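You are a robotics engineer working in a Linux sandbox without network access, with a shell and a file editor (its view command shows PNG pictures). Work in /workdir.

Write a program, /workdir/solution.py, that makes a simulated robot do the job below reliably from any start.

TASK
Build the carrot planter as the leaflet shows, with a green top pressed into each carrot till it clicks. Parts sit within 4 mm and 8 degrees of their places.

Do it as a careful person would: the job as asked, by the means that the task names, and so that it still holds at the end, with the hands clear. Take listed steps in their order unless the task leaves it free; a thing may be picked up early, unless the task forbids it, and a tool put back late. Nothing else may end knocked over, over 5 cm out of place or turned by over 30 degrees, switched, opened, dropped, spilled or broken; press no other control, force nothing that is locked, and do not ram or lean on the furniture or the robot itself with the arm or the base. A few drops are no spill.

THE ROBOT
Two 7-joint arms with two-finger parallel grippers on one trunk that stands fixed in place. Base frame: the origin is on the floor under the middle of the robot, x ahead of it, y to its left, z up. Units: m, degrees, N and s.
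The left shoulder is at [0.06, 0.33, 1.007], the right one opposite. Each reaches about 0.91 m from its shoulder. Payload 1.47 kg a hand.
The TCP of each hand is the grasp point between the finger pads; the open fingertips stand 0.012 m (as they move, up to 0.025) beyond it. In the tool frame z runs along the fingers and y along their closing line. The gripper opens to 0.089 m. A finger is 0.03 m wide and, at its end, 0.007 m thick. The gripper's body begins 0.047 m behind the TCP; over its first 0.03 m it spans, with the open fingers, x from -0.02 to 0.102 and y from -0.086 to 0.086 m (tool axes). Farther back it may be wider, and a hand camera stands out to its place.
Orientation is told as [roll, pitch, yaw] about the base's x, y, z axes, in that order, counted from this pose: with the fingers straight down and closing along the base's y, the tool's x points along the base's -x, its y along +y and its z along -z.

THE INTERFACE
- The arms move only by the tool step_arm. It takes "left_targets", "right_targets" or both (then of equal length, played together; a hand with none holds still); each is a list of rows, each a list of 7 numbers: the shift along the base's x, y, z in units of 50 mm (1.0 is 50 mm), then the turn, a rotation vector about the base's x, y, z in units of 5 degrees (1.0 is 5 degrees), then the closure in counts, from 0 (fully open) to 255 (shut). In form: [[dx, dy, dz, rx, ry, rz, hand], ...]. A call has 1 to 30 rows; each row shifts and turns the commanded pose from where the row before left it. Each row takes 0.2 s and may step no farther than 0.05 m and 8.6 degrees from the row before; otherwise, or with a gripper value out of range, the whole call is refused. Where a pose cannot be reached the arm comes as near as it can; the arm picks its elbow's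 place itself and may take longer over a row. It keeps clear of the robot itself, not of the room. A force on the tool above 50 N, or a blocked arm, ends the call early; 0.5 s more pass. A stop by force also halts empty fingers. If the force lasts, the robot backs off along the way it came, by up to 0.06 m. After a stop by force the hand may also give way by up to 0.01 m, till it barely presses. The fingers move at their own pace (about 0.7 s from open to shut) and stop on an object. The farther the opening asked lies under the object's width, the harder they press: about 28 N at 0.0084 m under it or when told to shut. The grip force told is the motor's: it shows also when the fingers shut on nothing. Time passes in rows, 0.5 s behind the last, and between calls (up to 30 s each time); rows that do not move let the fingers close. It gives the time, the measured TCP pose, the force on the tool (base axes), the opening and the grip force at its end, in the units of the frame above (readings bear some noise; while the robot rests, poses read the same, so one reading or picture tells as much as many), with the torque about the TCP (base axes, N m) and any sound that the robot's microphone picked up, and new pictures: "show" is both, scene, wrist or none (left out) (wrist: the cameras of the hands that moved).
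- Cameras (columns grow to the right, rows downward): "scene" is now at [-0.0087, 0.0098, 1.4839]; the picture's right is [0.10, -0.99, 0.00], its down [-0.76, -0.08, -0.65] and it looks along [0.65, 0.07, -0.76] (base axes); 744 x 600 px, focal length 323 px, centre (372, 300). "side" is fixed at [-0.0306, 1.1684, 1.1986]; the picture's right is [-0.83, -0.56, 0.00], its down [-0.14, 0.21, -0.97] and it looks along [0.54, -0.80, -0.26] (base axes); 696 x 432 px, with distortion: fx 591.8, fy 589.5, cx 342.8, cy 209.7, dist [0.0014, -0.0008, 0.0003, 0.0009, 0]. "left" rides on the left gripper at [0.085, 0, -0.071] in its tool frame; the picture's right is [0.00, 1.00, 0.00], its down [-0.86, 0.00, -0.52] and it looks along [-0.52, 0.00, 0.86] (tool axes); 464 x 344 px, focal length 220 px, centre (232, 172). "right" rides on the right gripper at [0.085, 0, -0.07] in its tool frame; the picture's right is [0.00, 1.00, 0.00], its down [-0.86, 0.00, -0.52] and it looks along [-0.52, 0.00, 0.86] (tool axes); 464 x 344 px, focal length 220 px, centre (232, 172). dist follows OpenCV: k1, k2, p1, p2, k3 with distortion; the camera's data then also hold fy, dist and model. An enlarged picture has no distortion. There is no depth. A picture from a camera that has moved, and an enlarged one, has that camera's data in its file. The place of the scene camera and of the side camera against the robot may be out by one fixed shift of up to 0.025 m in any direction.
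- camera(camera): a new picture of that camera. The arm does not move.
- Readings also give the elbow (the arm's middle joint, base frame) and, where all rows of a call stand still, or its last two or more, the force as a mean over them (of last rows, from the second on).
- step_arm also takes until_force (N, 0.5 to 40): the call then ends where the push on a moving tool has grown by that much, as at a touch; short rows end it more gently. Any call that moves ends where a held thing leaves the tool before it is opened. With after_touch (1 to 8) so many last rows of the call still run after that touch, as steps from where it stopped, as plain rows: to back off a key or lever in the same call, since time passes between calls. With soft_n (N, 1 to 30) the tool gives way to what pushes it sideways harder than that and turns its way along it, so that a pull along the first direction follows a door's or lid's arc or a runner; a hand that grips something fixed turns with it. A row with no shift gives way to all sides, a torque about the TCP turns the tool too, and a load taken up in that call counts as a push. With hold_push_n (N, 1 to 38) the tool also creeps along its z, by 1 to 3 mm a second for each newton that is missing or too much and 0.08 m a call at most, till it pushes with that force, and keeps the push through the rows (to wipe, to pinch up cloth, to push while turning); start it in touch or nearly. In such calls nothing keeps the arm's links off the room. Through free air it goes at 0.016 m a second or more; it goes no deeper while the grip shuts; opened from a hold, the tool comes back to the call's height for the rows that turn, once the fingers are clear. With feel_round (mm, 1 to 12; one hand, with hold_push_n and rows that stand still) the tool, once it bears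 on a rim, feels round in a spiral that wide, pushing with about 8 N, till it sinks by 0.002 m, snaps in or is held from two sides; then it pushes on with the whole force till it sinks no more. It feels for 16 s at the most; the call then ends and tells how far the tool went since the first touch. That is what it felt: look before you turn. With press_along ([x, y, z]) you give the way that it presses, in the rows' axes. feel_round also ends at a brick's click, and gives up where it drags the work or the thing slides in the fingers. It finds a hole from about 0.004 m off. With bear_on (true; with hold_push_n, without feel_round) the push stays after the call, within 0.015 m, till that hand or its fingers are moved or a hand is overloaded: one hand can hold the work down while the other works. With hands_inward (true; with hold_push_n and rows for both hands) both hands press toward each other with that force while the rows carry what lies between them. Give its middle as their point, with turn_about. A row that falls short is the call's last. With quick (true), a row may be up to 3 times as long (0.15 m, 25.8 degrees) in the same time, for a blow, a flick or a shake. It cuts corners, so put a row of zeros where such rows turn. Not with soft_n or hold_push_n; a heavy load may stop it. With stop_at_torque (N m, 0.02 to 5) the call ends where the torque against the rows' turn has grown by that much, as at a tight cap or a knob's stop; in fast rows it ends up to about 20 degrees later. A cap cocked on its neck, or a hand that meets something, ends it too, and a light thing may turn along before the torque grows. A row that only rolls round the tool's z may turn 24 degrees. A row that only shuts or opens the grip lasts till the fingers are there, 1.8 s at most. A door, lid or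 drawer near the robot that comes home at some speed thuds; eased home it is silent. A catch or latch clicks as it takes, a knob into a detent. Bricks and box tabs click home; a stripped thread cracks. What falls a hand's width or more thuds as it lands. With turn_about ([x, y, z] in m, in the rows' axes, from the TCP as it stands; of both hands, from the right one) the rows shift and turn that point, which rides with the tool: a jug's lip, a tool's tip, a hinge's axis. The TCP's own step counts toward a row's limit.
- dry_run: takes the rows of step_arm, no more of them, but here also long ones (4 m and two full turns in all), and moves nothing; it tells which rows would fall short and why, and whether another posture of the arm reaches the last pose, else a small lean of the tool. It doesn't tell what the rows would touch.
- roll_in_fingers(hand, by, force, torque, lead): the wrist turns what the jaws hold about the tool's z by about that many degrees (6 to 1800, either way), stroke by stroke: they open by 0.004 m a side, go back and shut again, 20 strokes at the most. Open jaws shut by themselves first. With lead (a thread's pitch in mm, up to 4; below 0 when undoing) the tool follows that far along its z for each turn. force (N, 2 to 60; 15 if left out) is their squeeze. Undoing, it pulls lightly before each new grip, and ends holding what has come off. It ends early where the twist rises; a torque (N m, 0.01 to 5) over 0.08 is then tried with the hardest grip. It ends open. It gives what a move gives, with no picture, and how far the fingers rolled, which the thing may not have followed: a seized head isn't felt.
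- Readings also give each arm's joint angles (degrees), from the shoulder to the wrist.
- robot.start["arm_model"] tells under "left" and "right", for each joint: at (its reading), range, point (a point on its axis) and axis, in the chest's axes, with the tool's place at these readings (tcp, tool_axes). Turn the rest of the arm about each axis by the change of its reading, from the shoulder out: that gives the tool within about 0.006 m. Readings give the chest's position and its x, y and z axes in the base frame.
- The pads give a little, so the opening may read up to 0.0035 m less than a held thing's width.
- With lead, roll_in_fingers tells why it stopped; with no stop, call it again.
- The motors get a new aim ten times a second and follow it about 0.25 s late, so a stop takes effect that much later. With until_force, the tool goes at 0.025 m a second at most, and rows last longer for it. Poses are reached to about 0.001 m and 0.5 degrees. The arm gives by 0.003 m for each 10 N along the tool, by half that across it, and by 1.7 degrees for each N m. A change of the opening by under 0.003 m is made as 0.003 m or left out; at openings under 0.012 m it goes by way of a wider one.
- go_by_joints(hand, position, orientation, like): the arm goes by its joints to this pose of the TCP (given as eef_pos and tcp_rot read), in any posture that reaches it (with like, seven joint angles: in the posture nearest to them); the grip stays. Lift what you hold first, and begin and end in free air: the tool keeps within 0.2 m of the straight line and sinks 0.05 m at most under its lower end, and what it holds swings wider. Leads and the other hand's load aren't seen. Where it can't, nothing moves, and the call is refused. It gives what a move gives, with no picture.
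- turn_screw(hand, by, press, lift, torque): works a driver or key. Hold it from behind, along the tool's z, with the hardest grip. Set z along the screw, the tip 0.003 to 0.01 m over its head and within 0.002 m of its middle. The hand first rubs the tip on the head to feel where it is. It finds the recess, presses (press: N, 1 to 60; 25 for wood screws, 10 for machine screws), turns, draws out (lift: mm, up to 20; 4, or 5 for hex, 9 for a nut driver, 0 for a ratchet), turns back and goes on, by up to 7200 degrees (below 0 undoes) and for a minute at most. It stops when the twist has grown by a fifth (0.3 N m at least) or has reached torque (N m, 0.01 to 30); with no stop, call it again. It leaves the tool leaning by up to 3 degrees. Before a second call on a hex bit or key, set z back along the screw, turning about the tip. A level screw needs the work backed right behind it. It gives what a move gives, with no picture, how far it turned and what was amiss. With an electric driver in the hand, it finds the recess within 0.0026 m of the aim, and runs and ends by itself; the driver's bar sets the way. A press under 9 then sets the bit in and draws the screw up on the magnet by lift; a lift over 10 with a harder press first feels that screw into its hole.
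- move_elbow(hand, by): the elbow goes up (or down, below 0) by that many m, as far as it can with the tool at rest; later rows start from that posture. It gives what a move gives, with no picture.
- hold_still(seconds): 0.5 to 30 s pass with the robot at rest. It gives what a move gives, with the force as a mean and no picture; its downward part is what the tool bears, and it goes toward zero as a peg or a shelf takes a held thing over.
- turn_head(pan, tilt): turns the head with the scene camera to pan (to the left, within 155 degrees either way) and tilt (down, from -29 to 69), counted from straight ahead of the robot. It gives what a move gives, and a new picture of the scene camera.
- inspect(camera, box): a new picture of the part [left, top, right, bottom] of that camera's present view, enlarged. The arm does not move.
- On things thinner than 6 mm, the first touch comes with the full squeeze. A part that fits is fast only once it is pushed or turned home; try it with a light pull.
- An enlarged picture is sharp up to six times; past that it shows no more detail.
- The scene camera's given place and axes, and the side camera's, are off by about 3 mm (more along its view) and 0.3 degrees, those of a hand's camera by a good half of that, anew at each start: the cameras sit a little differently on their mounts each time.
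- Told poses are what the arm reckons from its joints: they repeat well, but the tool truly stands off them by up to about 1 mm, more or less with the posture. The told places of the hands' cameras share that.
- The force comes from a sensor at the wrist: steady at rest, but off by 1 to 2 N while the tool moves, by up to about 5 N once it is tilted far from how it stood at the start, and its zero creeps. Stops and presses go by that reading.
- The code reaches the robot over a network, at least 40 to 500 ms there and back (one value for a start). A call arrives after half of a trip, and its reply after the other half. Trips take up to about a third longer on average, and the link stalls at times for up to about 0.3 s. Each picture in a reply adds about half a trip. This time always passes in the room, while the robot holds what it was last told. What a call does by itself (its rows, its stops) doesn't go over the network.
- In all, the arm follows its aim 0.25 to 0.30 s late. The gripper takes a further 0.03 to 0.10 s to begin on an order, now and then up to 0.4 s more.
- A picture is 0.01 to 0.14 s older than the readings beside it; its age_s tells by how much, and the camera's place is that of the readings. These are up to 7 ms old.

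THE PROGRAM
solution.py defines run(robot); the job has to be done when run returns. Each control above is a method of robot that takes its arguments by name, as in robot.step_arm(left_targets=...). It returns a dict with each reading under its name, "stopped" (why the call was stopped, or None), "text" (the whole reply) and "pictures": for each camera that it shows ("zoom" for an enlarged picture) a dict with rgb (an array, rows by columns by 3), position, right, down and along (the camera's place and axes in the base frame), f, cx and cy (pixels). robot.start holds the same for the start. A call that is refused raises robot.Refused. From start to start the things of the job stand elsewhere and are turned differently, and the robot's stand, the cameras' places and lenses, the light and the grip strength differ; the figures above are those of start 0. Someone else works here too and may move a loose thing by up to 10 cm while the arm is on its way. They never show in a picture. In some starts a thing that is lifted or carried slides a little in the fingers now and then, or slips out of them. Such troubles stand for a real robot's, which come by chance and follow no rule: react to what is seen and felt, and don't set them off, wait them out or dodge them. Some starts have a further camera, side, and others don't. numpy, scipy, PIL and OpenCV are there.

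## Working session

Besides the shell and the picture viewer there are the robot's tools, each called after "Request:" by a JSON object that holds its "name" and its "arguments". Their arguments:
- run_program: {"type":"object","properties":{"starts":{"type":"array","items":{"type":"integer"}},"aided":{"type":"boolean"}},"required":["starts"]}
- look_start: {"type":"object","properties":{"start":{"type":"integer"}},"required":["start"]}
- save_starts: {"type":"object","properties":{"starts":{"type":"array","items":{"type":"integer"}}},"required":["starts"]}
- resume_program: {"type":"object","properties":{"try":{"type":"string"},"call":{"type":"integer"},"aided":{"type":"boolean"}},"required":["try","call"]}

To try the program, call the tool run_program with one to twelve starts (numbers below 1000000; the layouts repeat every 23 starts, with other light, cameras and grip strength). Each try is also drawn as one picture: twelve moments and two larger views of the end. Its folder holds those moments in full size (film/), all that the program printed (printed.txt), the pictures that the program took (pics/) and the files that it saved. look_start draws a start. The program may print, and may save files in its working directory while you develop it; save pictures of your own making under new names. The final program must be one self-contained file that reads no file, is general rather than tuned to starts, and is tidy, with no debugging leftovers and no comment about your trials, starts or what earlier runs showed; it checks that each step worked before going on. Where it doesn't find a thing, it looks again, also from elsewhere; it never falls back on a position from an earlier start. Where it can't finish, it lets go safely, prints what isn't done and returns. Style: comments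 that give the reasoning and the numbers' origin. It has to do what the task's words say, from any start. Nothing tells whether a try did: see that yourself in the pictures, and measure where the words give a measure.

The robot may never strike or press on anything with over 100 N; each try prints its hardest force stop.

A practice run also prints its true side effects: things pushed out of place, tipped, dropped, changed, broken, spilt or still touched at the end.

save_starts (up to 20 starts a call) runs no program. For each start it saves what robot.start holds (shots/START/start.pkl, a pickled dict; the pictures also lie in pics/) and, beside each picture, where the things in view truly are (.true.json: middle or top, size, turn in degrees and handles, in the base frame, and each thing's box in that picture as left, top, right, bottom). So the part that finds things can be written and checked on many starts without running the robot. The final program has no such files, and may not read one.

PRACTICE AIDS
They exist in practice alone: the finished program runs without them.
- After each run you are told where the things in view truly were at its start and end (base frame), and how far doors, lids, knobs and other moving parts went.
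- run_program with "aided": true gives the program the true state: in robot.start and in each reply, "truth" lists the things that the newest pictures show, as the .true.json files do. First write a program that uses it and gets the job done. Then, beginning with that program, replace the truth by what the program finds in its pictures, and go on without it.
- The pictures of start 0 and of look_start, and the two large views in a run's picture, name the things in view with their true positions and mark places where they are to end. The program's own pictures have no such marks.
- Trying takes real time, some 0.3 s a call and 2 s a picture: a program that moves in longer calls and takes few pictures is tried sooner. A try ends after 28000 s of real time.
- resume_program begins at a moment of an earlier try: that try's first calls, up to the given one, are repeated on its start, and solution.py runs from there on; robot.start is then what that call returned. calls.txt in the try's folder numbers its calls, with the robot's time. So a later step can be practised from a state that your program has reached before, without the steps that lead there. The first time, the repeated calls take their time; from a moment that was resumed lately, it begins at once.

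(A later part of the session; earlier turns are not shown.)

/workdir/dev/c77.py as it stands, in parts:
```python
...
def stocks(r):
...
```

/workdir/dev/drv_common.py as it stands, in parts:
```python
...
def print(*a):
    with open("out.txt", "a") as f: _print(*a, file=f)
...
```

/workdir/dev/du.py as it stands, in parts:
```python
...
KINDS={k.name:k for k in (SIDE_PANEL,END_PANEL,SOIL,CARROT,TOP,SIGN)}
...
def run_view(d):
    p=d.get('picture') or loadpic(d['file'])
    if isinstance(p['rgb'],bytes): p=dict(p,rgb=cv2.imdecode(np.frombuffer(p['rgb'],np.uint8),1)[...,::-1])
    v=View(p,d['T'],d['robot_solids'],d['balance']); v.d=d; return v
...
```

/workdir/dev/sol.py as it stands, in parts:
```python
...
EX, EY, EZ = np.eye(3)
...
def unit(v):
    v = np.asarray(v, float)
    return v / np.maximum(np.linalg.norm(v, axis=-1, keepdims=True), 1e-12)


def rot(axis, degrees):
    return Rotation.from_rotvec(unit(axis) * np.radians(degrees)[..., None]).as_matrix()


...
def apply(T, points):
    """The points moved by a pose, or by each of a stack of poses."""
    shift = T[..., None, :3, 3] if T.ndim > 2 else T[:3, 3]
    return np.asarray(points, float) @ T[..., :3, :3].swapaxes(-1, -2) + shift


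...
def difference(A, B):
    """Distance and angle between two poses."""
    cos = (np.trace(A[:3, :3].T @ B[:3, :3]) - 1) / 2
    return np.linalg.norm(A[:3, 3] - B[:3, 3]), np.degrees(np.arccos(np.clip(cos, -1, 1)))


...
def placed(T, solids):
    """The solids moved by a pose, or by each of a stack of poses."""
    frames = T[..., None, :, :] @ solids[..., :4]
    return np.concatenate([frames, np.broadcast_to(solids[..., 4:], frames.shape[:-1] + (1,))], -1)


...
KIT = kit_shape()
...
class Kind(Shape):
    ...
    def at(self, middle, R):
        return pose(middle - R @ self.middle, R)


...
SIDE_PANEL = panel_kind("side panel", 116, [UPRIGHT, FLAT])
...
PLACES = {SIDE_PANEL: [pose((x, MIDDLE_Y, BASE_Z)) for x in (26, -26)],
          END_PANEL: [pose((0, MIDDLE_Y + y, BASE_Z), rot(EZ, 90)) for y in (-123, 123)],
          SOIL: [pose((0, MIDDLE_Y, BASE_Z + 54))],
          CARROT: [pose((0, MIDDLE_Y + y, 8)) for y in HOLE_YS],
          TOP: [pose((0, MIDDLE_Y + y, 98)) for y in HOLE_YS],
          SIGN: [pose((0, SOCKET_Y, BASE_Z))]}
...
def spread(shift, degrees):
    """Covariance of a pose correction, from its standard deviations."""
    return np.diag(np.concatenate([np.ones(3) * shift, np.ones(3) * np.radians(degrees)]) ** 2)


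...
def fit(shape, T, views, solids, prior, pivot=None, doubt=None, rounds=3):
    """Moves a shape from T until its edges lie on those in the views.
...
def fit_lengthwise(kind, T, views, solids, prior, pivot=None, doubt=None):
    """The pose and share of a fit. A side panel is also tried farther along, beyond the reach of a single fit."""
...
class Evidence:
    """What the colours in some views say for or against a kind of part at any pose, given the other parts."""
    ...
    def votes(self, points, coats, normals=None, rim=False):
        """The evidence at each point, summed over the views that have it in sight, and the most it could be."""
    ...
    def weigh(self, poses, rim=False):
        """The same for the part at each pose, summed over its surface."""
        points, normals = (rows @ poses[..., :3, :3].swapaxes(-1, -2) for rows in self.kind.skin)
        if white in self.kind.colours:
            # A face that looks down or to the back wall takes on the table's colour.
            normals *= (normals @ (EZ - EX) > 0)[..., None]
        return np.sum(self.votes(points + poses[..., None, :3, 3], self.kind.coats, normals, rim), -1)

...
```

View /tmp/m.png

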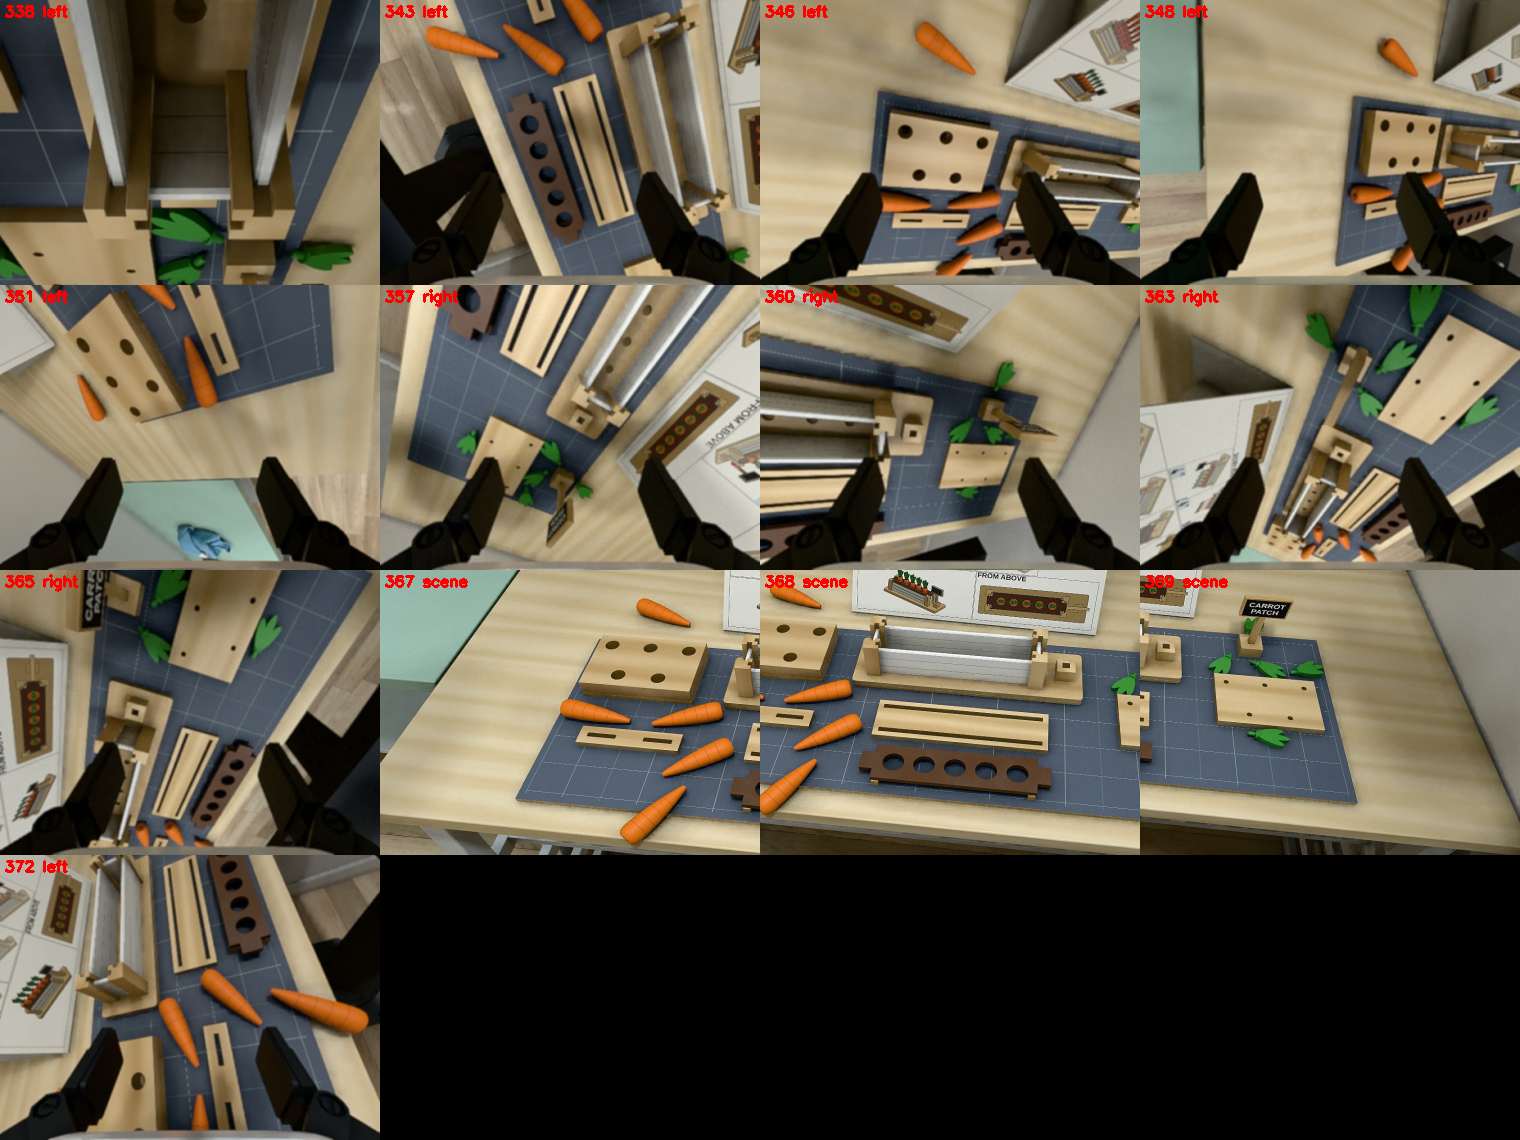

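```bash
cd /workdir/dev && cat > c82.py <<'E'
# evidence for a part at its places in each stock, split by the truth
from du import *
from c77 import stocks
kind=KINDS[sys.argv[1]]; out=[]
for r in sys.argv[2:]:
    S=list(stocks(r))
    for ds,th in S:
        parts=[(KINDS[k],T) for k,T in ds[-1]['parts'] if T is not None]
        order=list(PLACES); built=lambda k:sum(any(np.linalg.norm(c-apply(P,k.middle))<6 for P in PLACES[k]) for kk,c in th if kk is k)
        i=order.index(kind)
        if i and built(order[i-1])<len(PLACES[order[i-1]]) or i<5 and built(order[i+1]): continue
        views=[run_view(d) for d in ds]
        for P in PLACES[kind]:
            there=any(k is kind and np.linalg.norm(c-apply(P,kind.middle))<6 for k,c in th)
            others=[placed(T,k.solids) for k,T in parts if not (k is kind and np.linalg.norm(apply(T,k.middle)-apply(P,k.middle))<15)]
            solids=np.concatenate([KIT.solids,*others]); ev=Evidence(kind,views,others); prior=spread((6,6,3),10)
            T,_,s=fit(kind,P,views,solids,prior,doubt=spread(2,120/kind.radius)); T,_,s=fit(kind,T,views,solids,prior,doubt=spread(kind.radius/30,1))
            t,m=ev.weigh(T); T2,_,s2=fit(kind,P,views,solids,spread(0.5,0.5)); t2,m2=ev.weigh(T2)
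            ok=s>0.55 and t>max(5/s,0.25*m) or s>0.85 and t>5-0.2*m
            out.append(f'{int(there)} ok{int(ok)} s{s:.2f} {t:.0f}/{m:.0f} d{difference(T,P)[0]:.0f} | s{s2:.2f} {t2:.0f}/{m2:.0f} {r[:3]}.{r[9:]}:{ds[-1]["n"]}')
print('\n'.join(sorted(out)))
E
python c82.py "end panel" 055_start{12,13,14,17,18,19,21} 052_start{2,3,4,5,6,8,9,11} | column -c 200
```

```text
bash: column: command not found
```

```bash
cd /workdir && cat runs/03[37]_*/printed.txt runs/048_*/printed.txt runs/05[125]_*/out.txt 2>/dev/null | grep -A1 "\] down" | grep seen | sed -E 's/.*seen ([0-9])v ([-0-9]+)\/([0-9]+) ([a-z ]+) \[.*share ([0-9.]+).*/\4|\5 \1v \2\/\3/' | sort | awk -F'|' '{n[$1]++; if(n[$1]<=8) o[$1]=o[$1]"; "$2} END{for(k in n) print k,n[k],o[k]}'
```

```text
side panel 96 ; 0.36 3v -8/65; 0.44 3v -7/70; 0.59 3v -25/68; 0.60 3v 19/78; 0.74 3v 39/74; 0.76 3v 22/89; 0.76 3v 41/80; 0.77 3v 24/87
soil board 44 ; 0.82 3v 31/97; 0.84 3v 29/112; 0.84 3v 33/120; 0.85 3v 28/114; 0.86 3v 26/103; 0.86 3v 26/125; 0.87 3v 23/85; 0.87 3v 26/115
end panel 90 ; 0.43 1v 5/38; 0.44 1v 0/4; 0.58 1v 3/41; 0.60 1v -0/40; 0.60 1v 3/43; 0.61 1v 2/5; 0.61 2v 2/9; 0.64 2v 8/43
carrot 161 ; 0.57 3v 32/50; 0.65 3v 36/60; 0.66 2v 3/37; 0.68 2v 2/36; 0.68 2v 4/36; 0.69 2v 4/36; 0.70 2v 18/39; 0.71 2v 16/38
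top 149 ; 0.60 3v 19/119; 0.63 3v 16/121; 0.63 3v 17/122; 0.66 3v 16/114; 0.67 3v 10/111; 0.69 3v 18/124; 0.69 3v 8/104; 0.70 3v 4/113
sign 29 ; 0.70 3v 1/112; 0.76 3v 21/128; 0.77 2v 20/87; 0.79 3v 17/108; 0.79 3v 22/104; 0.80 3v 64/126; 0.81 3v 49/128; 0.82 3v 36/103
```

```bash
cd /workdir/dev && python c82.py "end panel" 055_start{12,13,14,17,18,19,21} 052_start{2,3,4,5,6,8,9,11} | paste - - -
```

```text
0 ok0 s0.15 -47/84 d3 | s0.06 -41/79 055.18:284	0 ok0 s0.27 -31/45 d8 | s0.09 -14/33 052.2:211	0 ok0 s0.28 -11/17 d6 | s0.19 -8/24 052.11:231
0 ok0 s0.30 -21/53 d4 | s0.08 -25/58 055.13:357	0 ok0 s0.30 -28/62 d6 | s0.15 -35/69 052.5:220	0 ok0 s0.30 -34/51 d13 | s0.11 -8/25 052.6:291
0 ok0 s0.30 -39/131 d9 | s0.11 -26/92 055.12:215	0 ok0 s0.31 -100/140 d9 | s0.04 -53/94 052.9:201	0 ok0 s0.32 -28/90 d6 | s0.30 -33/99 052.3:181
0 ok0 s0.32 -49/102 d9 | s0.08 -38/109 052.3:489	0 ok0 s0.33 -43/81 d9 | s0.01 -23/73 055.14:220	0 ok0 s0.33 -51/89 d4 | s0.07 -51/111 052.3:181
0 ok0 s0.33 -61/97 d15 | s0.07 -36/80 055.21:179	0 ok0 s0.34 -46/64 d13 | s0.12 -24/55 055.18:187	0 ok0 s0.36 -30/72 d9 | s0.09 -15/64 055.13:319
0 ok0 s0.37 -47/78 d4 | s0.14 -45/85 052.3:332	0 ok0 s0.37 -74/129 d10 | s0.12 -56/103 052.4:214	0 ok0 s0.39 -19/40 d5 | s0.17 -15/35 052.6:291
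0 ok0 s0.39 -37/71 d3 | s0.16 -34/73 055.14:220	0 ok0 s0.40 -51/102 d19 | s0.11 -35/95 055.17:737	0 ok0 s0.41 -56/112 d11 | s0.19 -40/95 055.18:187
0 ok0 s0.41 -64/154 d13 | s0.26 -39/99 055.19:230	0 ok0 s0.42 -45/75 d7 | s0.24 -42/75 055.17:678	0 ok0 s0.43 -60/114 d12 | s0.11 -39/96 055.19:230
0 ok0 s0.44 -12/22 d3 | s0.32 -30/53 055.21:179	0 ok0 s0.44 -44/71 d11 | s0.11 -37/59 052.3:455	0 ok0 s0.44 -53/104 d10 | s0.06 -45/89 052.11:231
0 ok0 s0.45 -49/62 d4 | s0.37 -45/60 052.8:185	0 ok0 s0.47 -27/75 d7 | s0.30 -23/67 052.9:201	0 ok0 s0.62 -30/43 d11 | s0.07 -13/32 052.8:185
1 ok0 s0.36 3/58 d10 | s0.21 4/45 055.14:461	1 ok0 s0.47 -18/96 d1 | s0.46 -18/97 055.12:287	1 ok0 s0.54 5/23 d2 | s0.58 2/32 055.21:283
1 ok0 s0.55 -15/80 d4 | s0.48 -14/83 055.17:812	1 ok0 s0.55 -7/115 d12 | s0.47 -4/90 055.13:427	1 ok0 s0.55 8/65 d1 | s0.56 7/65 055.13:427
1 ok0 s0.57 -2/67 d1 | s0.51 -3/66 055.21:283	1 ok0 s0.57 -7/77 d1 | s0.57 -4/75 055.14:306	1 ok0 s0.57 8/56 d3 | s0.57 7/54 055.18:479
1 ok0 s0.58 0/113 d9 | s0.41 4/77 055.14:361	1 ok0 s0.60 8/64 d8 | s0.64 10/45 055.18:576	1 ok0 s0.62 2/53 d1 | s0.62 7/57 055.14:389
1 ok0 s0.62 6/24 d3 | s0.62 16/44 055.18:637	1 ok0 s0.62 9/91 d8 | s0.53 10/73 055.14:389	1 ok0 s0.64 -2/77 d1 | s0.65 -2/77 055.18:427
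1 ok0 s0.64 5/93 d13 | s0.60 8/60 055.18:534	1 ok0 s0.65 -18/94 d1 | s0.60 -18/92 052.6:406	1 ok0 s0.65 1/68 d1 | s0.68 3/65 055.14:306
1 ok0 s0.65 19/84 d1 | s0.58 -5/74 055.14:415	1 ok0 s0.65 3/103 d11 | s0.60 2/26 055.17:812	1 ok0 s0.65 4/99 d10 | s0.72 8/80 055.18:398
1 ok0 s0.67 4/78 d1 | s0.70 5/78 052.3:332	1 ok0 s0.68 19/80 d0 | s0.71 23/55 052.9:315	1 ok0 s0.68 7/51 d0 | s0.68 9/52 055.14:361
1 ok0 s0.69 13/93 d2 | s0.73 14/87 052.11:368	1 ok0 s0.69 13/95 d3 | s0.74 22/66 052.3:455	1 ok0 s0.69 17/85 d4 | s0.59 18/83 055.18:369
1 ok0 s0.70 -14/103 d12 | s0.82 -5/84 052.5:288	1 ok0 s0.70 1/72 d10 | s0.47 2/60 052.8:289	1 ok0 s0.70 16/69 d1 | s0.69 -1/89 055.18:609
1 ok0 s0.70 3/83 d12 | s0.67 10/60 052.2:211	1 ok0 s0.71 5/64 d10 | s0.56 9/43 055.18:452	1 ok0 s0.72 6/86 d9 | s0.66 12/51 052.11:368
1 ok0 s0.73 -1/91 d0 | s0.74 -2/92 052.6:406	1 ok0 s0.74 -25/115 d1 | s0.68 -22/108 055.18:398	1 ok0 s0.74 8/48 d1 | s0.74 -7/105 055.18:479
1 ok0 s0.75 14/87 d1 | s0.73 16/88 055.19:359	1 ok0 s0.76 0/63 d1 | s0.66 2/64 052.8:289	1 ok0 s0.76 27/163 d0 | s0.77 26/160 055.18:609
1 ok0 s0.76 4/84 d12 | s0.72 14/74 055.13:357	1 ok0 s0.77 5/83 d10 | s0.71 21/37 052.5:220	1 ok0 s0.79 3/85 d10 | s0.60 6/77 055.18:427
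1 ok0 s0.80 -10/118 d2 | s0.80 9/72 055.18:284	1 ok0 s0.80 4/65 d0 | s0.78 3/65 055.18:369	1 ok0 s0.82 -1/94 d1 | s0.82 1/92 052.9:315
1 ok0 s0.83 13/63 d1 | s0.83 10/64 055.18:576	1 ok0 s0.83 14/80 d1 | s0.83 14/81 052.2:300	1 ok0 s0.83 3/34 d1 | s0.77 3/31 055.14:461
1 ok0 s0.84 2/77 d1 | s0.82 4/79 052.3:557	1 ok1 s0.58 22/80 d1 | s0.60 5/105 055.18:678	1 ok1 s0.63 15/36 d1 | s0.59 14/38 055.14:415
1 ok1 s0.68 12/46 d1 | s0.65 20/52 055.18:534	1 ok1 s0.69 17/61 d1 | s0.71 16/60 055.18:678	1 ok1 s0.77 11/42 d1 | s0.72 0/83 055.17:737
1 ok1 s0.78 11/35 d0 | s0.50 9/34 055.18:452	1 ok1 s0.78 15/47 d1 | s0.77 16/48 055.17:678	1 ok1 s0.80 23/62 d0 | s0.77 22/62 052.4:283
1 ok1 s0.83 29/83 d1 | s0.83 27/83 055.13:319	1 ok1 s0.84 20/63 d1 | s0.86 19/62 055.19:359	1 ok1 s0.85 17/110 d3 | s0.77 16/107 052.4:283
1 ok1 s0.86 6/80 d1 | s0.84 8/83 052.2:300	1 ok1 s0.86 9/78 d1 | s0.86 9/77 052.4:214	1 ok1 s0.87 -9/101 d9 | s0.53 -6/83 055.12:287
1 ok1 s0.87 10/57 d1 | s0.92 6/54 052.3:557	1 ok1 s0.87 5/63 d1 | s0.91 20/65 055.12:215	1 ok1 s0.88 -13/97 d1 | s0.87 -12/99 052.5:288
1 ok1 s0.92 7/111 d0 | s0.92 13/109 052.3:489	1 ok1 s0.97 3/50 d5 | s0.48 4/43 055.18:637	
```

```bash
cd /workdir/dev && (python c82.py "side panel" 055_start{12,13,18,21,22} 052_start{2,4,5} > /tmp/a.txt &  python c82.py "soil board" 055_start{12,13,14,17,18,19,21} 052_start{2,3,4,5} >/tmp/b.txt; wait); paste - - - </tmp/a.txt; echo; paste - - - < /tmp/b.txt
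```

```text
0 ok0 s0.26 -134/142 d4 | s0.06 -87/89 052.2:34	0 ok0 s0.28 -79/83 d4 | s0.24 -94/100 055.21:105	0 ok0 s0.28 -82/87 d21 | s0.06 -97/99 055.22:34
0 ok0 s0.28 -99/103 d21 | s0.04 -80/82 055.18:32	0 ok0 s0.31 -71/74 d8 | s0.06 -106/111 055.12:38	0 ok0 s0.32 -101/109 d20 | s0.06 -87/89 055.18:73
0 ok0 s0.32 -32/61 d16 | s0.13 -80/104 052.2:71	0 ok0 s0.33 -163/166 d23 | s0.07 -105/111 055.21:37	0 ok0 s0.34 -150/154 d22 | s0.06 -109/113 052.4:35
0 ok0 s0.36 -12/101 d10 | s0.21 -3/118 052.2:71	0 ok0 s0.36 -171/176 d23 | s0.07 -121/126 055.13:38	0 ok0 s0.37 -88/93 d24 | s0.07 -95/99 052.4:75
0 ok0 s0.41 -114/127 d20 | s0.13 -89/112 055.18:73	0 ok0 s0.44 -63/66 d5 | s0.07 -85/87 052.5:34	0 ok0 s0.46 -195/200 d23 | s0.15 -119/126 055.13:114
0 ok0 s0.46 -20/73 d6 | s0.23 -36/81 055.13:210	0 ok0 s0.48 -214/224 d33 | s0.15 -93/121 052.5:34	0 ok0 s0.49 -25/32 d23 | s0.18 -86/102 055.18:32
0 ok0 s0.49 -74/116 d28 | s0.17 -91/125 055.22:34	0 ok0 s0.50 -45/121 d8 | s0.22 -57/128 055.13:186	0 ok0 s0.52 -103/126 d14 | s0.30 -106/121 052.5:106
0 ok0 s0.52 -53/102 d27 | s0.22 -100/132 055.21:37	0 ok0 s0.53 -79/81 d10 | s0.25 -79/83 055.12:110	0 ok0 s0.55 -87/117 d3 | s0.32 -82/112 055.22:76
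0 ok0 s0.56 -70/91 d20 | s0.14 -88/131 055.12:38	0 ok0 s0.56 -8/47 d30 | s0.39 -57/103 055.22:440	0 ok0 s0.56 -95/143 d27 | s0.17 -109/149 052.4:35
0 ok0 s0.59 -30/57 d28 | s0.24 -79/105 052.2:34	0 ok0 s0.59 -72/88 d21 | s0.14 -87/109 052.4:75	0 ok0 s0.60 -13/78 d19 | s0.37 -55/113 055.22:348
0 ok0 s0.61 -34/56 d24 | s0.15 -116/155 055.13:38	0 ok0 s0.62 -24/83 d24 | s0.45 -74/137 055.22:564	0 ok0 s0.64 -37/108 d14 | s0.44 -62/129 055.22:471
0 ok0 s0.66 -51/146 d13 | s0.45 -87/174 055.22:145	0 ok0 s0.69 -53/126 d13 | s0.50 -73/144 055.22:605	0 ok0 s0.69 -60/116 d4 | s0.42 -54/98 055.22:76
0 ok0 s0.70 -39/99 d10 | s0.43 -56/107 055.22:279	0 ok0 s0.71 -37/102 d10 | s0.37 -50/108 055.22:500	0 ok0 s0.71 -48/111 d9 | s0.25 -62/115 055.22:374
0 ok0 s0.72 -11/60 d16 | s0.24 -32/71 055.22:239	0 ok0 s0.73 -34/98 d18 | s0.38 -78/136 055.22:673	0 ok0 s0.75 -42/99 d11 | s0.20 -57/107 055.22:200
0 ok0 s0.75 -47/114 d8 | s0.40 -62/115 055.22:172	0 ok0 s0.78 -50/98 d9 | s0.40 -61/100 055.22:535	0 ok0 s0.81 -49/109 d9 | s0.43 -57/114 055.22:644
0 ok0 s0.93 -42/89 d5 | s0.35 -48/81 055.22:414	0 ok0 s0.98 -50/121 d9 | s0.43 -57/125 055.22:318	1 ok0 s0.37 37/86 d10 | s0.23 35/57 055.22:318
1 ok1 s0.57 103/137 d0 | s0.57 103/137 055.22:471	1 ok1 s0.58 134/198 d1 | s0.57 136/198 055.22:145	1 ok1 s0.59 108/138 d5 | s0.59 111/155 055.22:673
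1 ok1 s0.60 130/151 d2 | s0.59 132/158 055.22:605	1 ok1 s0.61 118/126 d3 | s0.65 123/138 055.22:172	1 ok1 s0.62 112/144 d4 | s0.62 118/158 055.22:564
1 ok1 s0.62 95/104 d3 | s0.55 98/113 055.22:535	1 ok1 s0.63 108/122 d2 | s0.62 113/130 055.22:500	1 ok1 s0.66 108/124 d3 | s0.59 113/133 055.22:440
1 ok1 s0.66 97/108 d5 | s0.56 107/125 055.22:200	1 ok1 s0.67 96/118 d3 | s0.65 98/126 055.22:374	1 ok1 s0.68 122/141 d1 | s0.66 124/136 055.18:187
1 ok1 s0.68 73/119 d1 | s0.68 72/119 055.22:644	1 ok1 s0.68 81/110 d1 | s0.67 81/110 055.13:210	1 ok1 s0.68 81/88 d1 | s0.67 81/88 055.22:239
1 ok1 s0.69 96/106 d2 | s0.69 99/111 055.22:279	1 ok1 s0.70 116/131 d1 | s0.70 117/131 055.22:348	1 ok1 s0.72 77/90 d5 | s0.62 87/106 055.22:414
1 ok1 s0.73 106/113 d1 | s0.73 107/114 055.18:187	1 ok1 s0.73 106/120 d1 | s0.73 105/119 055.13:186	1 ok1 s0.73 76/111 d9 | s0.70 91/102 055.21:179
1 ok1 s0.82 104/117 d1 | s0.82 104/118 055.21:105	1 ok1 s0.85 83/85 d1 | s0.85 83/85 055.21:179	1 ok1 s0.89 124/147 d1 | s0.89 125/147 052.5:106
1 ok1 s0.90 99/109 d1 | s0.91 100/110 055.12:110	1 ok1 s0.97 136/156 d1 | s0.96 137/157 055.13:114	

0 ok0 s0.30 -101/102 d18 | s0.36 -151/152 055.14:361	0 ok0 s0.30 -219/219 d7 | s0.32 -234/234 055.18:398	0 ok0 s0.34 -183/183 d8 | s0.33 -180/180 055.18:534
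0 ok0 s0.34 -54/168 d7 | s0.28 -71/181 055.14:461	0 ok0 s0.35 -171/172 d9 | s0.35 -200/203 055.14:415	0 ok0 s0.37 -105/196 d2 | s0.36 -101/194 055.12:287
0 ok0 s0.40 -163/169 d11 | s0.34 -183/185 055.14:389	0 ok0 s0.40 -241/242 d7 | s0.37 -243/244 052.4:283	0 ok0 s0.41 -157/158 d9 | s0.33 -182/182 055.18:678
0 ok0 s0.41 -170/171 d11 | s0.34 -194/195 055.18:479	0 ok0 s0.42 -152/156 d8 | s0.35 -183/184 055.18:637	0 ok0 s0.43 -145/145 d13 | s0.31 -189/190 055.18:427
0 ok0 s0.43 -168/172 d6 | s0.41 -192/195 055.14:306	0 ok0 s0.43 -197/199 d11 | s0.32 -216/217 055.19:359	0 ok0 s0.43 -217/224 d10 | s0.35 -216/222 052.3:557
0 ok0 s0.43 -23/215 d11 | s0.36 -47/222 055.13:427	0 ok0 s0.45 -193/210 d19 | s0.50 -202/223 052.2:300	0 ok0 s0.45 -234/234 d3 | s0.38 -256/256 055.18:609
0 ok0 s0.45 -242/243 d8 | s0.32 -246/246 055.18:369	0 ok0 s0.46 -187/188 d11 | s0.42 -214/215 052.5:288	0 ok0 s0.48 -198/198 d5 | s0.36 -184/184 055.18:576
0 ok0 s0.49 10/106 d9 | s0.39 -11/101 055.21:283	0 ok0 s0.50 -160/160 d8 | s0.34 -182/183 055.18:452	0 ok0 s0.52 -0/186 d6 | s0.42 -19/181 055.17:812
1 ok1 s0.80 92/232 d0 | s0.80 92/232 055.14:536	1 ok1 s0.82 45/155 d0 | s0.82 45/155 055.14:579	1 ok1 s0.82 54/141 d0 | s0.82 55/141 055.13:497
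1 ok1 s0.82 61/192 d0 | s0.82 62/192 055.21:361	1 ok1 s0.87 64/202 d1 | s0.87 64/202 055.13:539	1 ok1 s0.88 76/207 d0 | s0.88 76/207 055.19:479
1 ok1 s0.89 61/158 d0 | s0.89 61/158 055.19:438		
```

```bash
cd /workdir/dev && cat > c83.py <<'E'
from du import *
from c77 import stocks
kind=SIDE_PANEL
for ds,th in list(stocks('055_start22'))[1:12]:
    parts=[(KINDS[k],T) for k,T in ds[-1]['parts'] if T is not None]
    views=[run_view(d) for d in ds]
    c=[c for k,c in th if k is kind]
    others=[placed(T,k.solids) for k,T in parts if T[0,3]>-300]
    solids=np.concatenate([KIT.solids,*others]); ev=Evidence(kind,views,others); prior=spread((6,6,3),10)
    P=kind.at(np.array([-4,20,41]),rot(EY,-22))
    T,_,s=fit(kind,P,views,solids,prior,doubt=spread(2,120/kind.radius)); T,s=fit_lengthwise(kind,T,views,solids,prior,doubt=spread(kind.radius/30,1))
    t,m=ev.weigh(T)
    points, normals = (rows @ T[:3, :3].T for rows in kind.skin)
    o=''
    for name,sel in (('front',unit(normals)[:,0]<-0.7),('back',unit(normals)[:,0]>0.7),('top',unit(normals)[:,2]>0.7)):
        a,b=np.sum(ev.votes(points+T[:3,3],kind.coats,normals*sel[:,None]),-1); o+=f' {name} {a:.0f}/{b:.0f}'
    print(ds[-1]['n'],np.round(c).tolist(),apply(T,kind.middle).round(),T[:3,2].round(2),f's{s:.2f} {t:.0f}/{m:.0f}',o,flush=True)
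E
python c83.py
```

```text
76 [[-8.0, 11.0, 42.0], [-137.0, 0.0, 28.0]] [-8. 11. 40.] [-0.45 -0.03  0.89] s0.62 -2/42  front -13/29 back 1/38 top 11/11
145 [[-8.0, 11.0, 42.0], [26.0, 20.0, 44.0]] [-7. 11. 42.] [-0.51 -0.04  0.86] s0.57 -12/75  front -23/60 back 22/39 top 14/17
172 [[-8.0, 11.0, 42.0], [26.0, 20.0, 44.0]] [-8. 11. 41.] [-0.46 -0.03  0.89] s0.63 -1/51  front -15/35 back 33/65 top 14/15
200 [[-7.0, 11.0, 42.0], [26.0, 20.0, 44.0]] [-7. 11. 40.] [-0.47 -0.04  0.88] s0.60 -9/41  front -15/31 back 11/22 top 6/8
239 [[-8.0, 11.0, 42.0], [26.0, 19.0, 44.0]] [-6. 11. 42.] [-0.52 -0.04  0.86] s0.58 9/39  front -8/19 back 37/80 top 19/21
279 [[-8.0, 11.0, 42.0], [26.0, 19.0, 44.0]] [-6. 11. 42.] [-0.52 -0.04  0.85] s0.58 6/45  front -9/27 back 23/58 top 15/17
318 [[-8.0, 11.0, 42.0], [26.0, 20.0, 44.0]] [-6. 11. 42.] [-0.52 -0.04  0.86] s0.53 -13/53  front -20/42 back 1/13 top 8/12
348 [[-8.0, 11.0, 42.0], [26.0, 20.0, 44.0]] [-7. 12. 42.] [-0.52 -0.04  0.86] s0.57 7/46  front -7/26 back 16/57 top 16/20
374 [[-8.0, 11.0, 42.0], [26.0, 20.0, 44.0]] [-8. 11. 41.] [-0.46 -0.03  0.89] s0.65 -13/62  front -24/47 back 28/68 top 12/13
414 [[-8.0, 11.0, 42.0], [26.0, 20.0, 44.0]] [-8. 11. 41.] [-0.46 -0.03  0.89] s0.56 -8/45  front -19/30 back 39/76 top 11/13
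440 [[-8.0, 11.0, 42.0], [26.0, 20.0, 44.0]] [-8. 11. 41.] [-0.47 -0.03  0.88] s0.64 -7/46  front -17/32 back 25/46 top 10/12
```

```bash
cd /workdir && cp -r src dev/src_055 && cat dev/ed.py && cat dev/drv_common.py && cat final.sh build.sh && sed -n 1,160p src/10_geometry.py | grep -n "^def \|^[A-Z]"
```

```text
def sub(p,old,new):
    import glob; p=glob.glob(f'/workdir/src/{p}*')[0] if '/' not in p else p
    s=open(p).read(); assert s.count(old)==1,(p,s.count(old),old); open(p,'w').write(s.replace(old,new))
def span(p,a,b,new):
    import glob; p=glob.glob(f'/workdir/src/{p}*')[0]
    s=open(p).read(); i=s.index(a); j=s.index(b,i) if b else len(s); open(p,'w').write(s[:i]+new+s[j:])


# ---- development driver
import pickle, time, traceback
np.set_printoptions(precision=2, suppress=True, linewidth=200)
LOG = []; LAST = [None]
_print = print
def print(*a):
    with open("out.txt", "a") as f: _print(*a, file=f)
_call = Rig.call
def call(self, control, **kw):
    t = time.time()
    try: r = _call(self, control, **kw)
    except Setback as e:
        if "no way" not in str(e): print("REFUSED", len(LOG) + 1, e)
        LOG.append((control, kw, {}, 0))
        raise
    for p in (r.get("pictures") or {}).values(): LAST[0] = p
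    LOG.append((control, kw, {k: v for k, v in r.items() if k != "pictures"}, time.time() - t))
    if r.get("stopped") and "as much as was asked" not in r["stopped"]: print("STOP", len(LOG), control, r["stopped"])
    known = ("t:", "left", "right", "chest", "head pan", "stops so", "stopped", "hardest")
    extra = [l for l in r["text"].split("\n") if not l.startswith(known)] if "left_eef_pos" in r else []
    if extra: print("   TEXT", len(LOG), extra)
    return r
Rig.call = call
VIEWS = []
_photo = Rig.photograph
def photograph(self, camera, *a, **k):
    v = _photo(self, camera, *a, **k)
    v.number = len(LOG)
    VIEWS.append(dict(n=len(LOG), camera=camera, T=v.T, picture=dict(LAST[0], rgb=cv2.imencode(".jpg", np.asarray(LAST[0]["rgb"], np.uint8)[..., ::-1], [cv2.IMWRITE_JPEG_QUALITY, 96, cv2.IMWRITE_JPEG_SAMPLING_FACTOR, cv2.IMWRITE_JPEG_SAMPLING_FACTOR_444])[1].tobytes()), robot_solids=v.cover, balance=self.calibration.balance(camera), base=self.calibration.base.copy(), mounts=dict(self.calibration.mounts),
                      parts=[(p.kind.name, p.T) for p in self.parts], tools={h: self.tool(h) for h in HANDS}))
    return v
Rig.photograph = photograph
def save():
    pickle.dump((LOG, VIEWS), open("log.pkl", "wb"))
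    pickle.dump(STATES, open("states.pkl", "wb"))
    print("calls", len(LOG), "real in calls", round(sum(l[3] for l in LOG)), "cpu", round(time.process_time()))
RIG = [None]
NAMES = {'carrot top': TOP, 'long side panel': SIDE_PANEL, 'short end panel': END_PANEL, 'soil board': SOIL, 'garden sign': SIGN, 'wooden carrot': CARROT}
def say(*a): print(f"  [{len(LOG)}]", *[round(float(x), 2) if isinstance(x, float) else x for x in a])
def true_of(kind, T):
    best = None
    for l in LOG[::-1][:3]:
        th = l[2].get("truth") or []
        for t in (th["things"] if isinstance(th, dict) else th):
            if NAMES.get(t["name"]) is kind:
                d = apply(T, kind.middle) - apply(RIG[0].calibration.base, 1000 * np.array(t["centre"]))
                if best is None or np.linalg.norm(d) < np.linalg.norm(best[0]): best = d, t.get("tilt")
    return best if best and np.linalg.norm(best[0]) < 40 else ""
def note(what, part, T, share):
    say(what, part.kind.name, T[:3, 3].round(1), f"tilt {angle(T[:3, 2], EZ):.1f} share {share:.2f} moved", (T[:3, 3] - part.T[:3, 3]).round(1), Rotation.from_matrix(T[:3, :3] @ part.T[:3, :3].T).as_rotvec(degrees=True).round(1), "err", *true_of(part.kind, T))
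def desc(m):
    if isinstance(m, Shove): return f"SHOVE {m.part.kind.name} {m.part.middle.round()} by {m.stroke.round()} t{angle(m.start[:3,2],-EZ):.0f} turn {difference(m.goal,m.part.T)[1]:.0f} c{m.cost:.0f}"
    pk = m.part.T @ m.turn @ m.grasp; pt = m.goal @ m.grasp; pad = apply(inv(m.grasp), m.pinch.spot)
    return "ASIDE " * (m.place is None) + f"{m.part.kind.name} {m.part.middle.round()} {m.hand[0]} w{m.pinch.width:.0f} d{fingertip(m.pinch.width)-pad[2]:.1f} o{pad[0]:.0f} tilt {angle(pk[:3,2],-EZ):.0f}>{angle(pt[:3,2],-EZ):.0f} az{np.degrees(np.arctan2(pt[1,2],pt[0,2])):.0f} slide {m.slide:.0f} cost {m.cost:.1f}"
STATES = {}
KINDS = {k.name: k for k in NAMES.values()}
def snapshot(rig):
    import copy
    STATES[len(LOG)] = copy.deepcopy(dict(cal=vars(rig.calibration), parts=[dict(vars(p), kind=p.kind.name, tries=[]) for p in rig.parts], room=rig.room, aims=rig.aims, closure=rig.closure,
        held={h: (rig.parts.index(p), s) for h, (p, s) in rig.held.items()}))
    STATES["lenses"] = rig.lenses
    if len(LOG) > LIMIT and not rig.held: raise RuntimeError("limit")
def restore(robot, run, n):
    S = pickle.load(open(f"/workdir/runs/{run}/states.pkl", "rb")); s = S[n]
    parts = []
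    for d in s["parts"]:
        parts.append(Part(KINDS[d["kind"]], None)); vars(parts[-1]).update(dict(d, kind=KINDS[d["kind"]], tries=[]))
    for p in parts:
        if p.place is not None: p.place = min(PLACES[p.kind], key=lambda T: difference(T, p.place)[0])
    robot.start["pictures"] = S["lenses"]
    if "left_eef_pos" not in robot.start: robot.start.update({k: v for k, v in robot.hold_still(seconds=0.5).items() if k != "pictures"}); n += 1
    rig = RIG[0] = Rig(robot, parts)
    vars(rig.calibration).update(s["cal"]); rig.aims, rig.closure = s["aims"], s["closure"]
    rig.room = s["room"] if "room" in s else np.concatenate([ROOM, placed(pickle.load(open("/workdir/dev/leaflets.pkl", "rb"))[2], LEAFLET)])
    rig.held = {h: (parts[i], seat) for h, (i, seat) in s["held"].items()}
    LOG.extend([("old", {}, {}, 0)] * n)
    return rig
def stocked(part, found):
    if found is None or part.T is not None and difference(found, part.T)[0] > 4: say("stock", part.kind.name, part.T is not None and part.middle.round(), found is not None and apply(found, part.kind.middle).round())
def announce(rig, move): print(len(LOG), desc(move), rig.readings["t"])
_aim = Rig.aim_camera
def aim_camera(self, *a):
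    ok = _aim(self, *a)
    if not ok: say("observer", False)
    return ok
Rig.aim_camera = aim_camera
def fresh(robot, tops):
    """resume without saved state: everything up to the carrots is built, and the tops at these places"""
    for h in HANDS:
        if robot.hold_still(seconds=0.5)[h + "_gripper_force"] > 5:
            robot.step_arm(**{h + "_targets": [[0] * 6 + [170]]}); robot.step_arm(**{h + "_targets": [[0, 0, 0.2, 0, 0, 0, 170]] * 8}); LOG.extend([("old", {}, {}, 0)] * 2)
    robot.start.update(robot.hold_still(seconds=0.5))
    robot.start["pictures"] = {c: robot.camera(camera=c)["pictures"][c] for c in CAMERAS}; LOG.extend([("old", {}, {}, 0)] * 6)
    parts = []
    for kind, places in PLACES.items():
        for i, place in enumerate(places):
            p = Part(kind, None); parts.append(p)
            if kind is SIGN: p.T = pose(SLOTS[SIGN][0])
            elif kind is not TOP or i in tops: p.T = p.place = place; p.clicked = True; p.doubtful = False
    rig = Rig(robot, parts); find_kit(rig)
    return rig
_run = run
_init = Rig.__init__
def init(self, *a): _init(self, *a); RIG[0] = self
Rig.__init__ = init
def run(robot):
    try:
        if RESUME and RESUME[0] == "fresh":
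            LOG.extend([("old", {}, {}, 0)] * RESUME[1]); rig = fresh(robot, RESUME[2]); AFTER(rig); build(rig); print("END", len(open_places(rig)))
        elif RESUME:
            rig = restore(robot, *RESUME); AFTER(rig); build(rig); print("END", len(open_places(rig)))
        else: _run(robot)
    except Exception: print(traceback.format_exc()[-900:])
    finally:
        save()
#!/bin/sh
# the final program: src without the development lines
cd /workdir; cat src/*.py | grep -vE '^ *(say|note|snapshot|stocked|announce)\(|# dev$' > ${1:-solution.py}
#!/bin/sh
# build.sh [driver]: joins src/*.py into dev/sol.py, and into solution.py (with a test driver if given)
cd /workdir; cat src/*.py > dev/sol.py
if [ "$1" = "-" ]; then exit; fi
cat dev/sol.py "$@" > solution.py
3:The mat, the planter's base and the racks are fixed to each other and to the table, so the program first
24:EX, EY, EZ = np.eye(3)
25:RANDOM = np.random.default_rng(0)
28:def unit(v):
33:def rot(axis, degrees):
37:def axes(z, x):
44:def pose(p=(0, 0, 0), R=np.eye(3)):
51:def inv(T):
55:def apply(T, points):
61:def raised(T, height):
65:def nudge(step):
70:def difference(A, B):
76:def angle(a, b):
80:def block(centre, half, radius=0.0, R=np.eye(3)):
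85:def box(x, y, z):
90:def rod(a, b, radius, half_width=0.0):
96:def placed(T, solids):
102:def gaps(moving, fixed, enough=20.0):
132:def depths(points, solids):
142:def first_hit(eye, rays, solids):
156:def hidden(points, eye, solids):
```

```bash
cd /workdir && sed -n 1,101p src/10_geometry.py
```

```text
"""Builds the carrot planter in the leaflet's order: side panels, end panels, soil board, carrots, tops, sign.

The mat, the planter's base and the racks are fixed to each other and to the table, so the program first
finds this "kit" in its pictures and from then on works in the kit's frame: origin on the mat under the
middle of the base, x away from the robot, y to the left, z up. Lengths are in millimetres and angles in
degrees, except in the calls to the robot and in the small corrections of the pose fits (radians).
"""
import dataclasses
import functools
import itertools

import cv2
import numpy as np
from scipy.cluster.vq import kmeans2
from scipy.sparse.csgraph import dijkstra
from scipy.spatial import ConvexHull
from scipy.spatial.distance import cdist
from scipy.spatial.transform import Rotation

# ----------------------------------------------------------------------------------------------------------
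# Poses and solids
# ----------------------------------------------------------------------------------------------------------

EX, EY, EZ = np.eye(3)
RANDOM = np.random.default_rng(0)


def unit(v):
    v = np.asarray(v, float)
    return v / np.maximum(np.linalg.norm(v, axis=-1, keepdims=True), 1e-12)


def rot(axis, degrees):
    return Rotation.from_rotvec(unit(axis) * np.radians(degrees)[..., None]).as_matrix()


def axes(z, x):
    """The rotation with this z axis and with its x axis as near to x as can be."""
    z = unit(z)
    y = unit(np.cross(z, x))
    return np.column_stack([np.cross(y, z), y, z])


def pose(p=(0, 0, 0), R=np.eye(3)):
    """A 4 by 4 pose, or a stack of them."""
    T = np.zeros(np.broadcast_shapes(np.shape(p)[:-1], R.shape[:-2]) + (4, 4))
    T[..., :3, :3], T[..., :3, 3], T[..., 3, 3] = R, p, 1
    return T


def inv(T):
    return np.linalg.inv(T)


def apply(T, points):
    """The points moved by a pose, or by each of a stack of poses."""
    shift = T[..., None, :3, 3] if T.ndim > 2 else T[:3, 3]
    return np.asarray(points, float) @ T[..., :3, :3].swapaxes(-1, -2) + shift


def raised(T, height):
    return pose(height * EZ) @ T


def nudge(step):
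    """The pose change made of a shift and a rotation vector (radians)."""
    return pose(step[:3], Rotation.from_rotvec(step[3:]).as_matrix())


def difference(A, B):
    """Distance and angle between two poses."""
    cos = (np.trace(A[:3, :3].T @ B[:3, :3]) - 1) / 2
    return np.linalg.norm(A[:3, 3] - B[:3, 3]), np.degrees(np.arccos(np.clip(cos, -1, 1)))


def angle(a, b):
    return np.degrees(np.arccos(np.clip(np.sum(unit(a) * unit(b), -1), -1, 1)))


def block(centre, half, radius=0.0, R=np.eye(3)):
    """A solid: a box grown by a radius, kept as its pose with a fifth column (half sizes, radius)."""
    return np.column_stack([pose(centre, R), [*half, radius]])


def box(x, y, z):
    spans = np.array([x, y, z], float)
    return block(spans.mean(1), np.ptp(spans, axis=1) / 2)


def rod(a, b, radius, half_width=0.0):
    """A capsule from a to b, widened by half_width along x."""
    along = np.subtract(b, a) + 1e-6 * EZ
    return block(np.add(a, b) / 2, (half_width, 0, np.linalg.norm(along) / 2), radius, axes(along, EX))


def placed(T, solids):
    """The solids moved by a pose, or by each of a stack of poses."""
    frames = T[..., None, :, :] @ solids[..., :4]
    return np.concatenate([frames, np.broadcast_to(solids[..., 4:], frames.shape[:-1] + (1,))], -1)
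```

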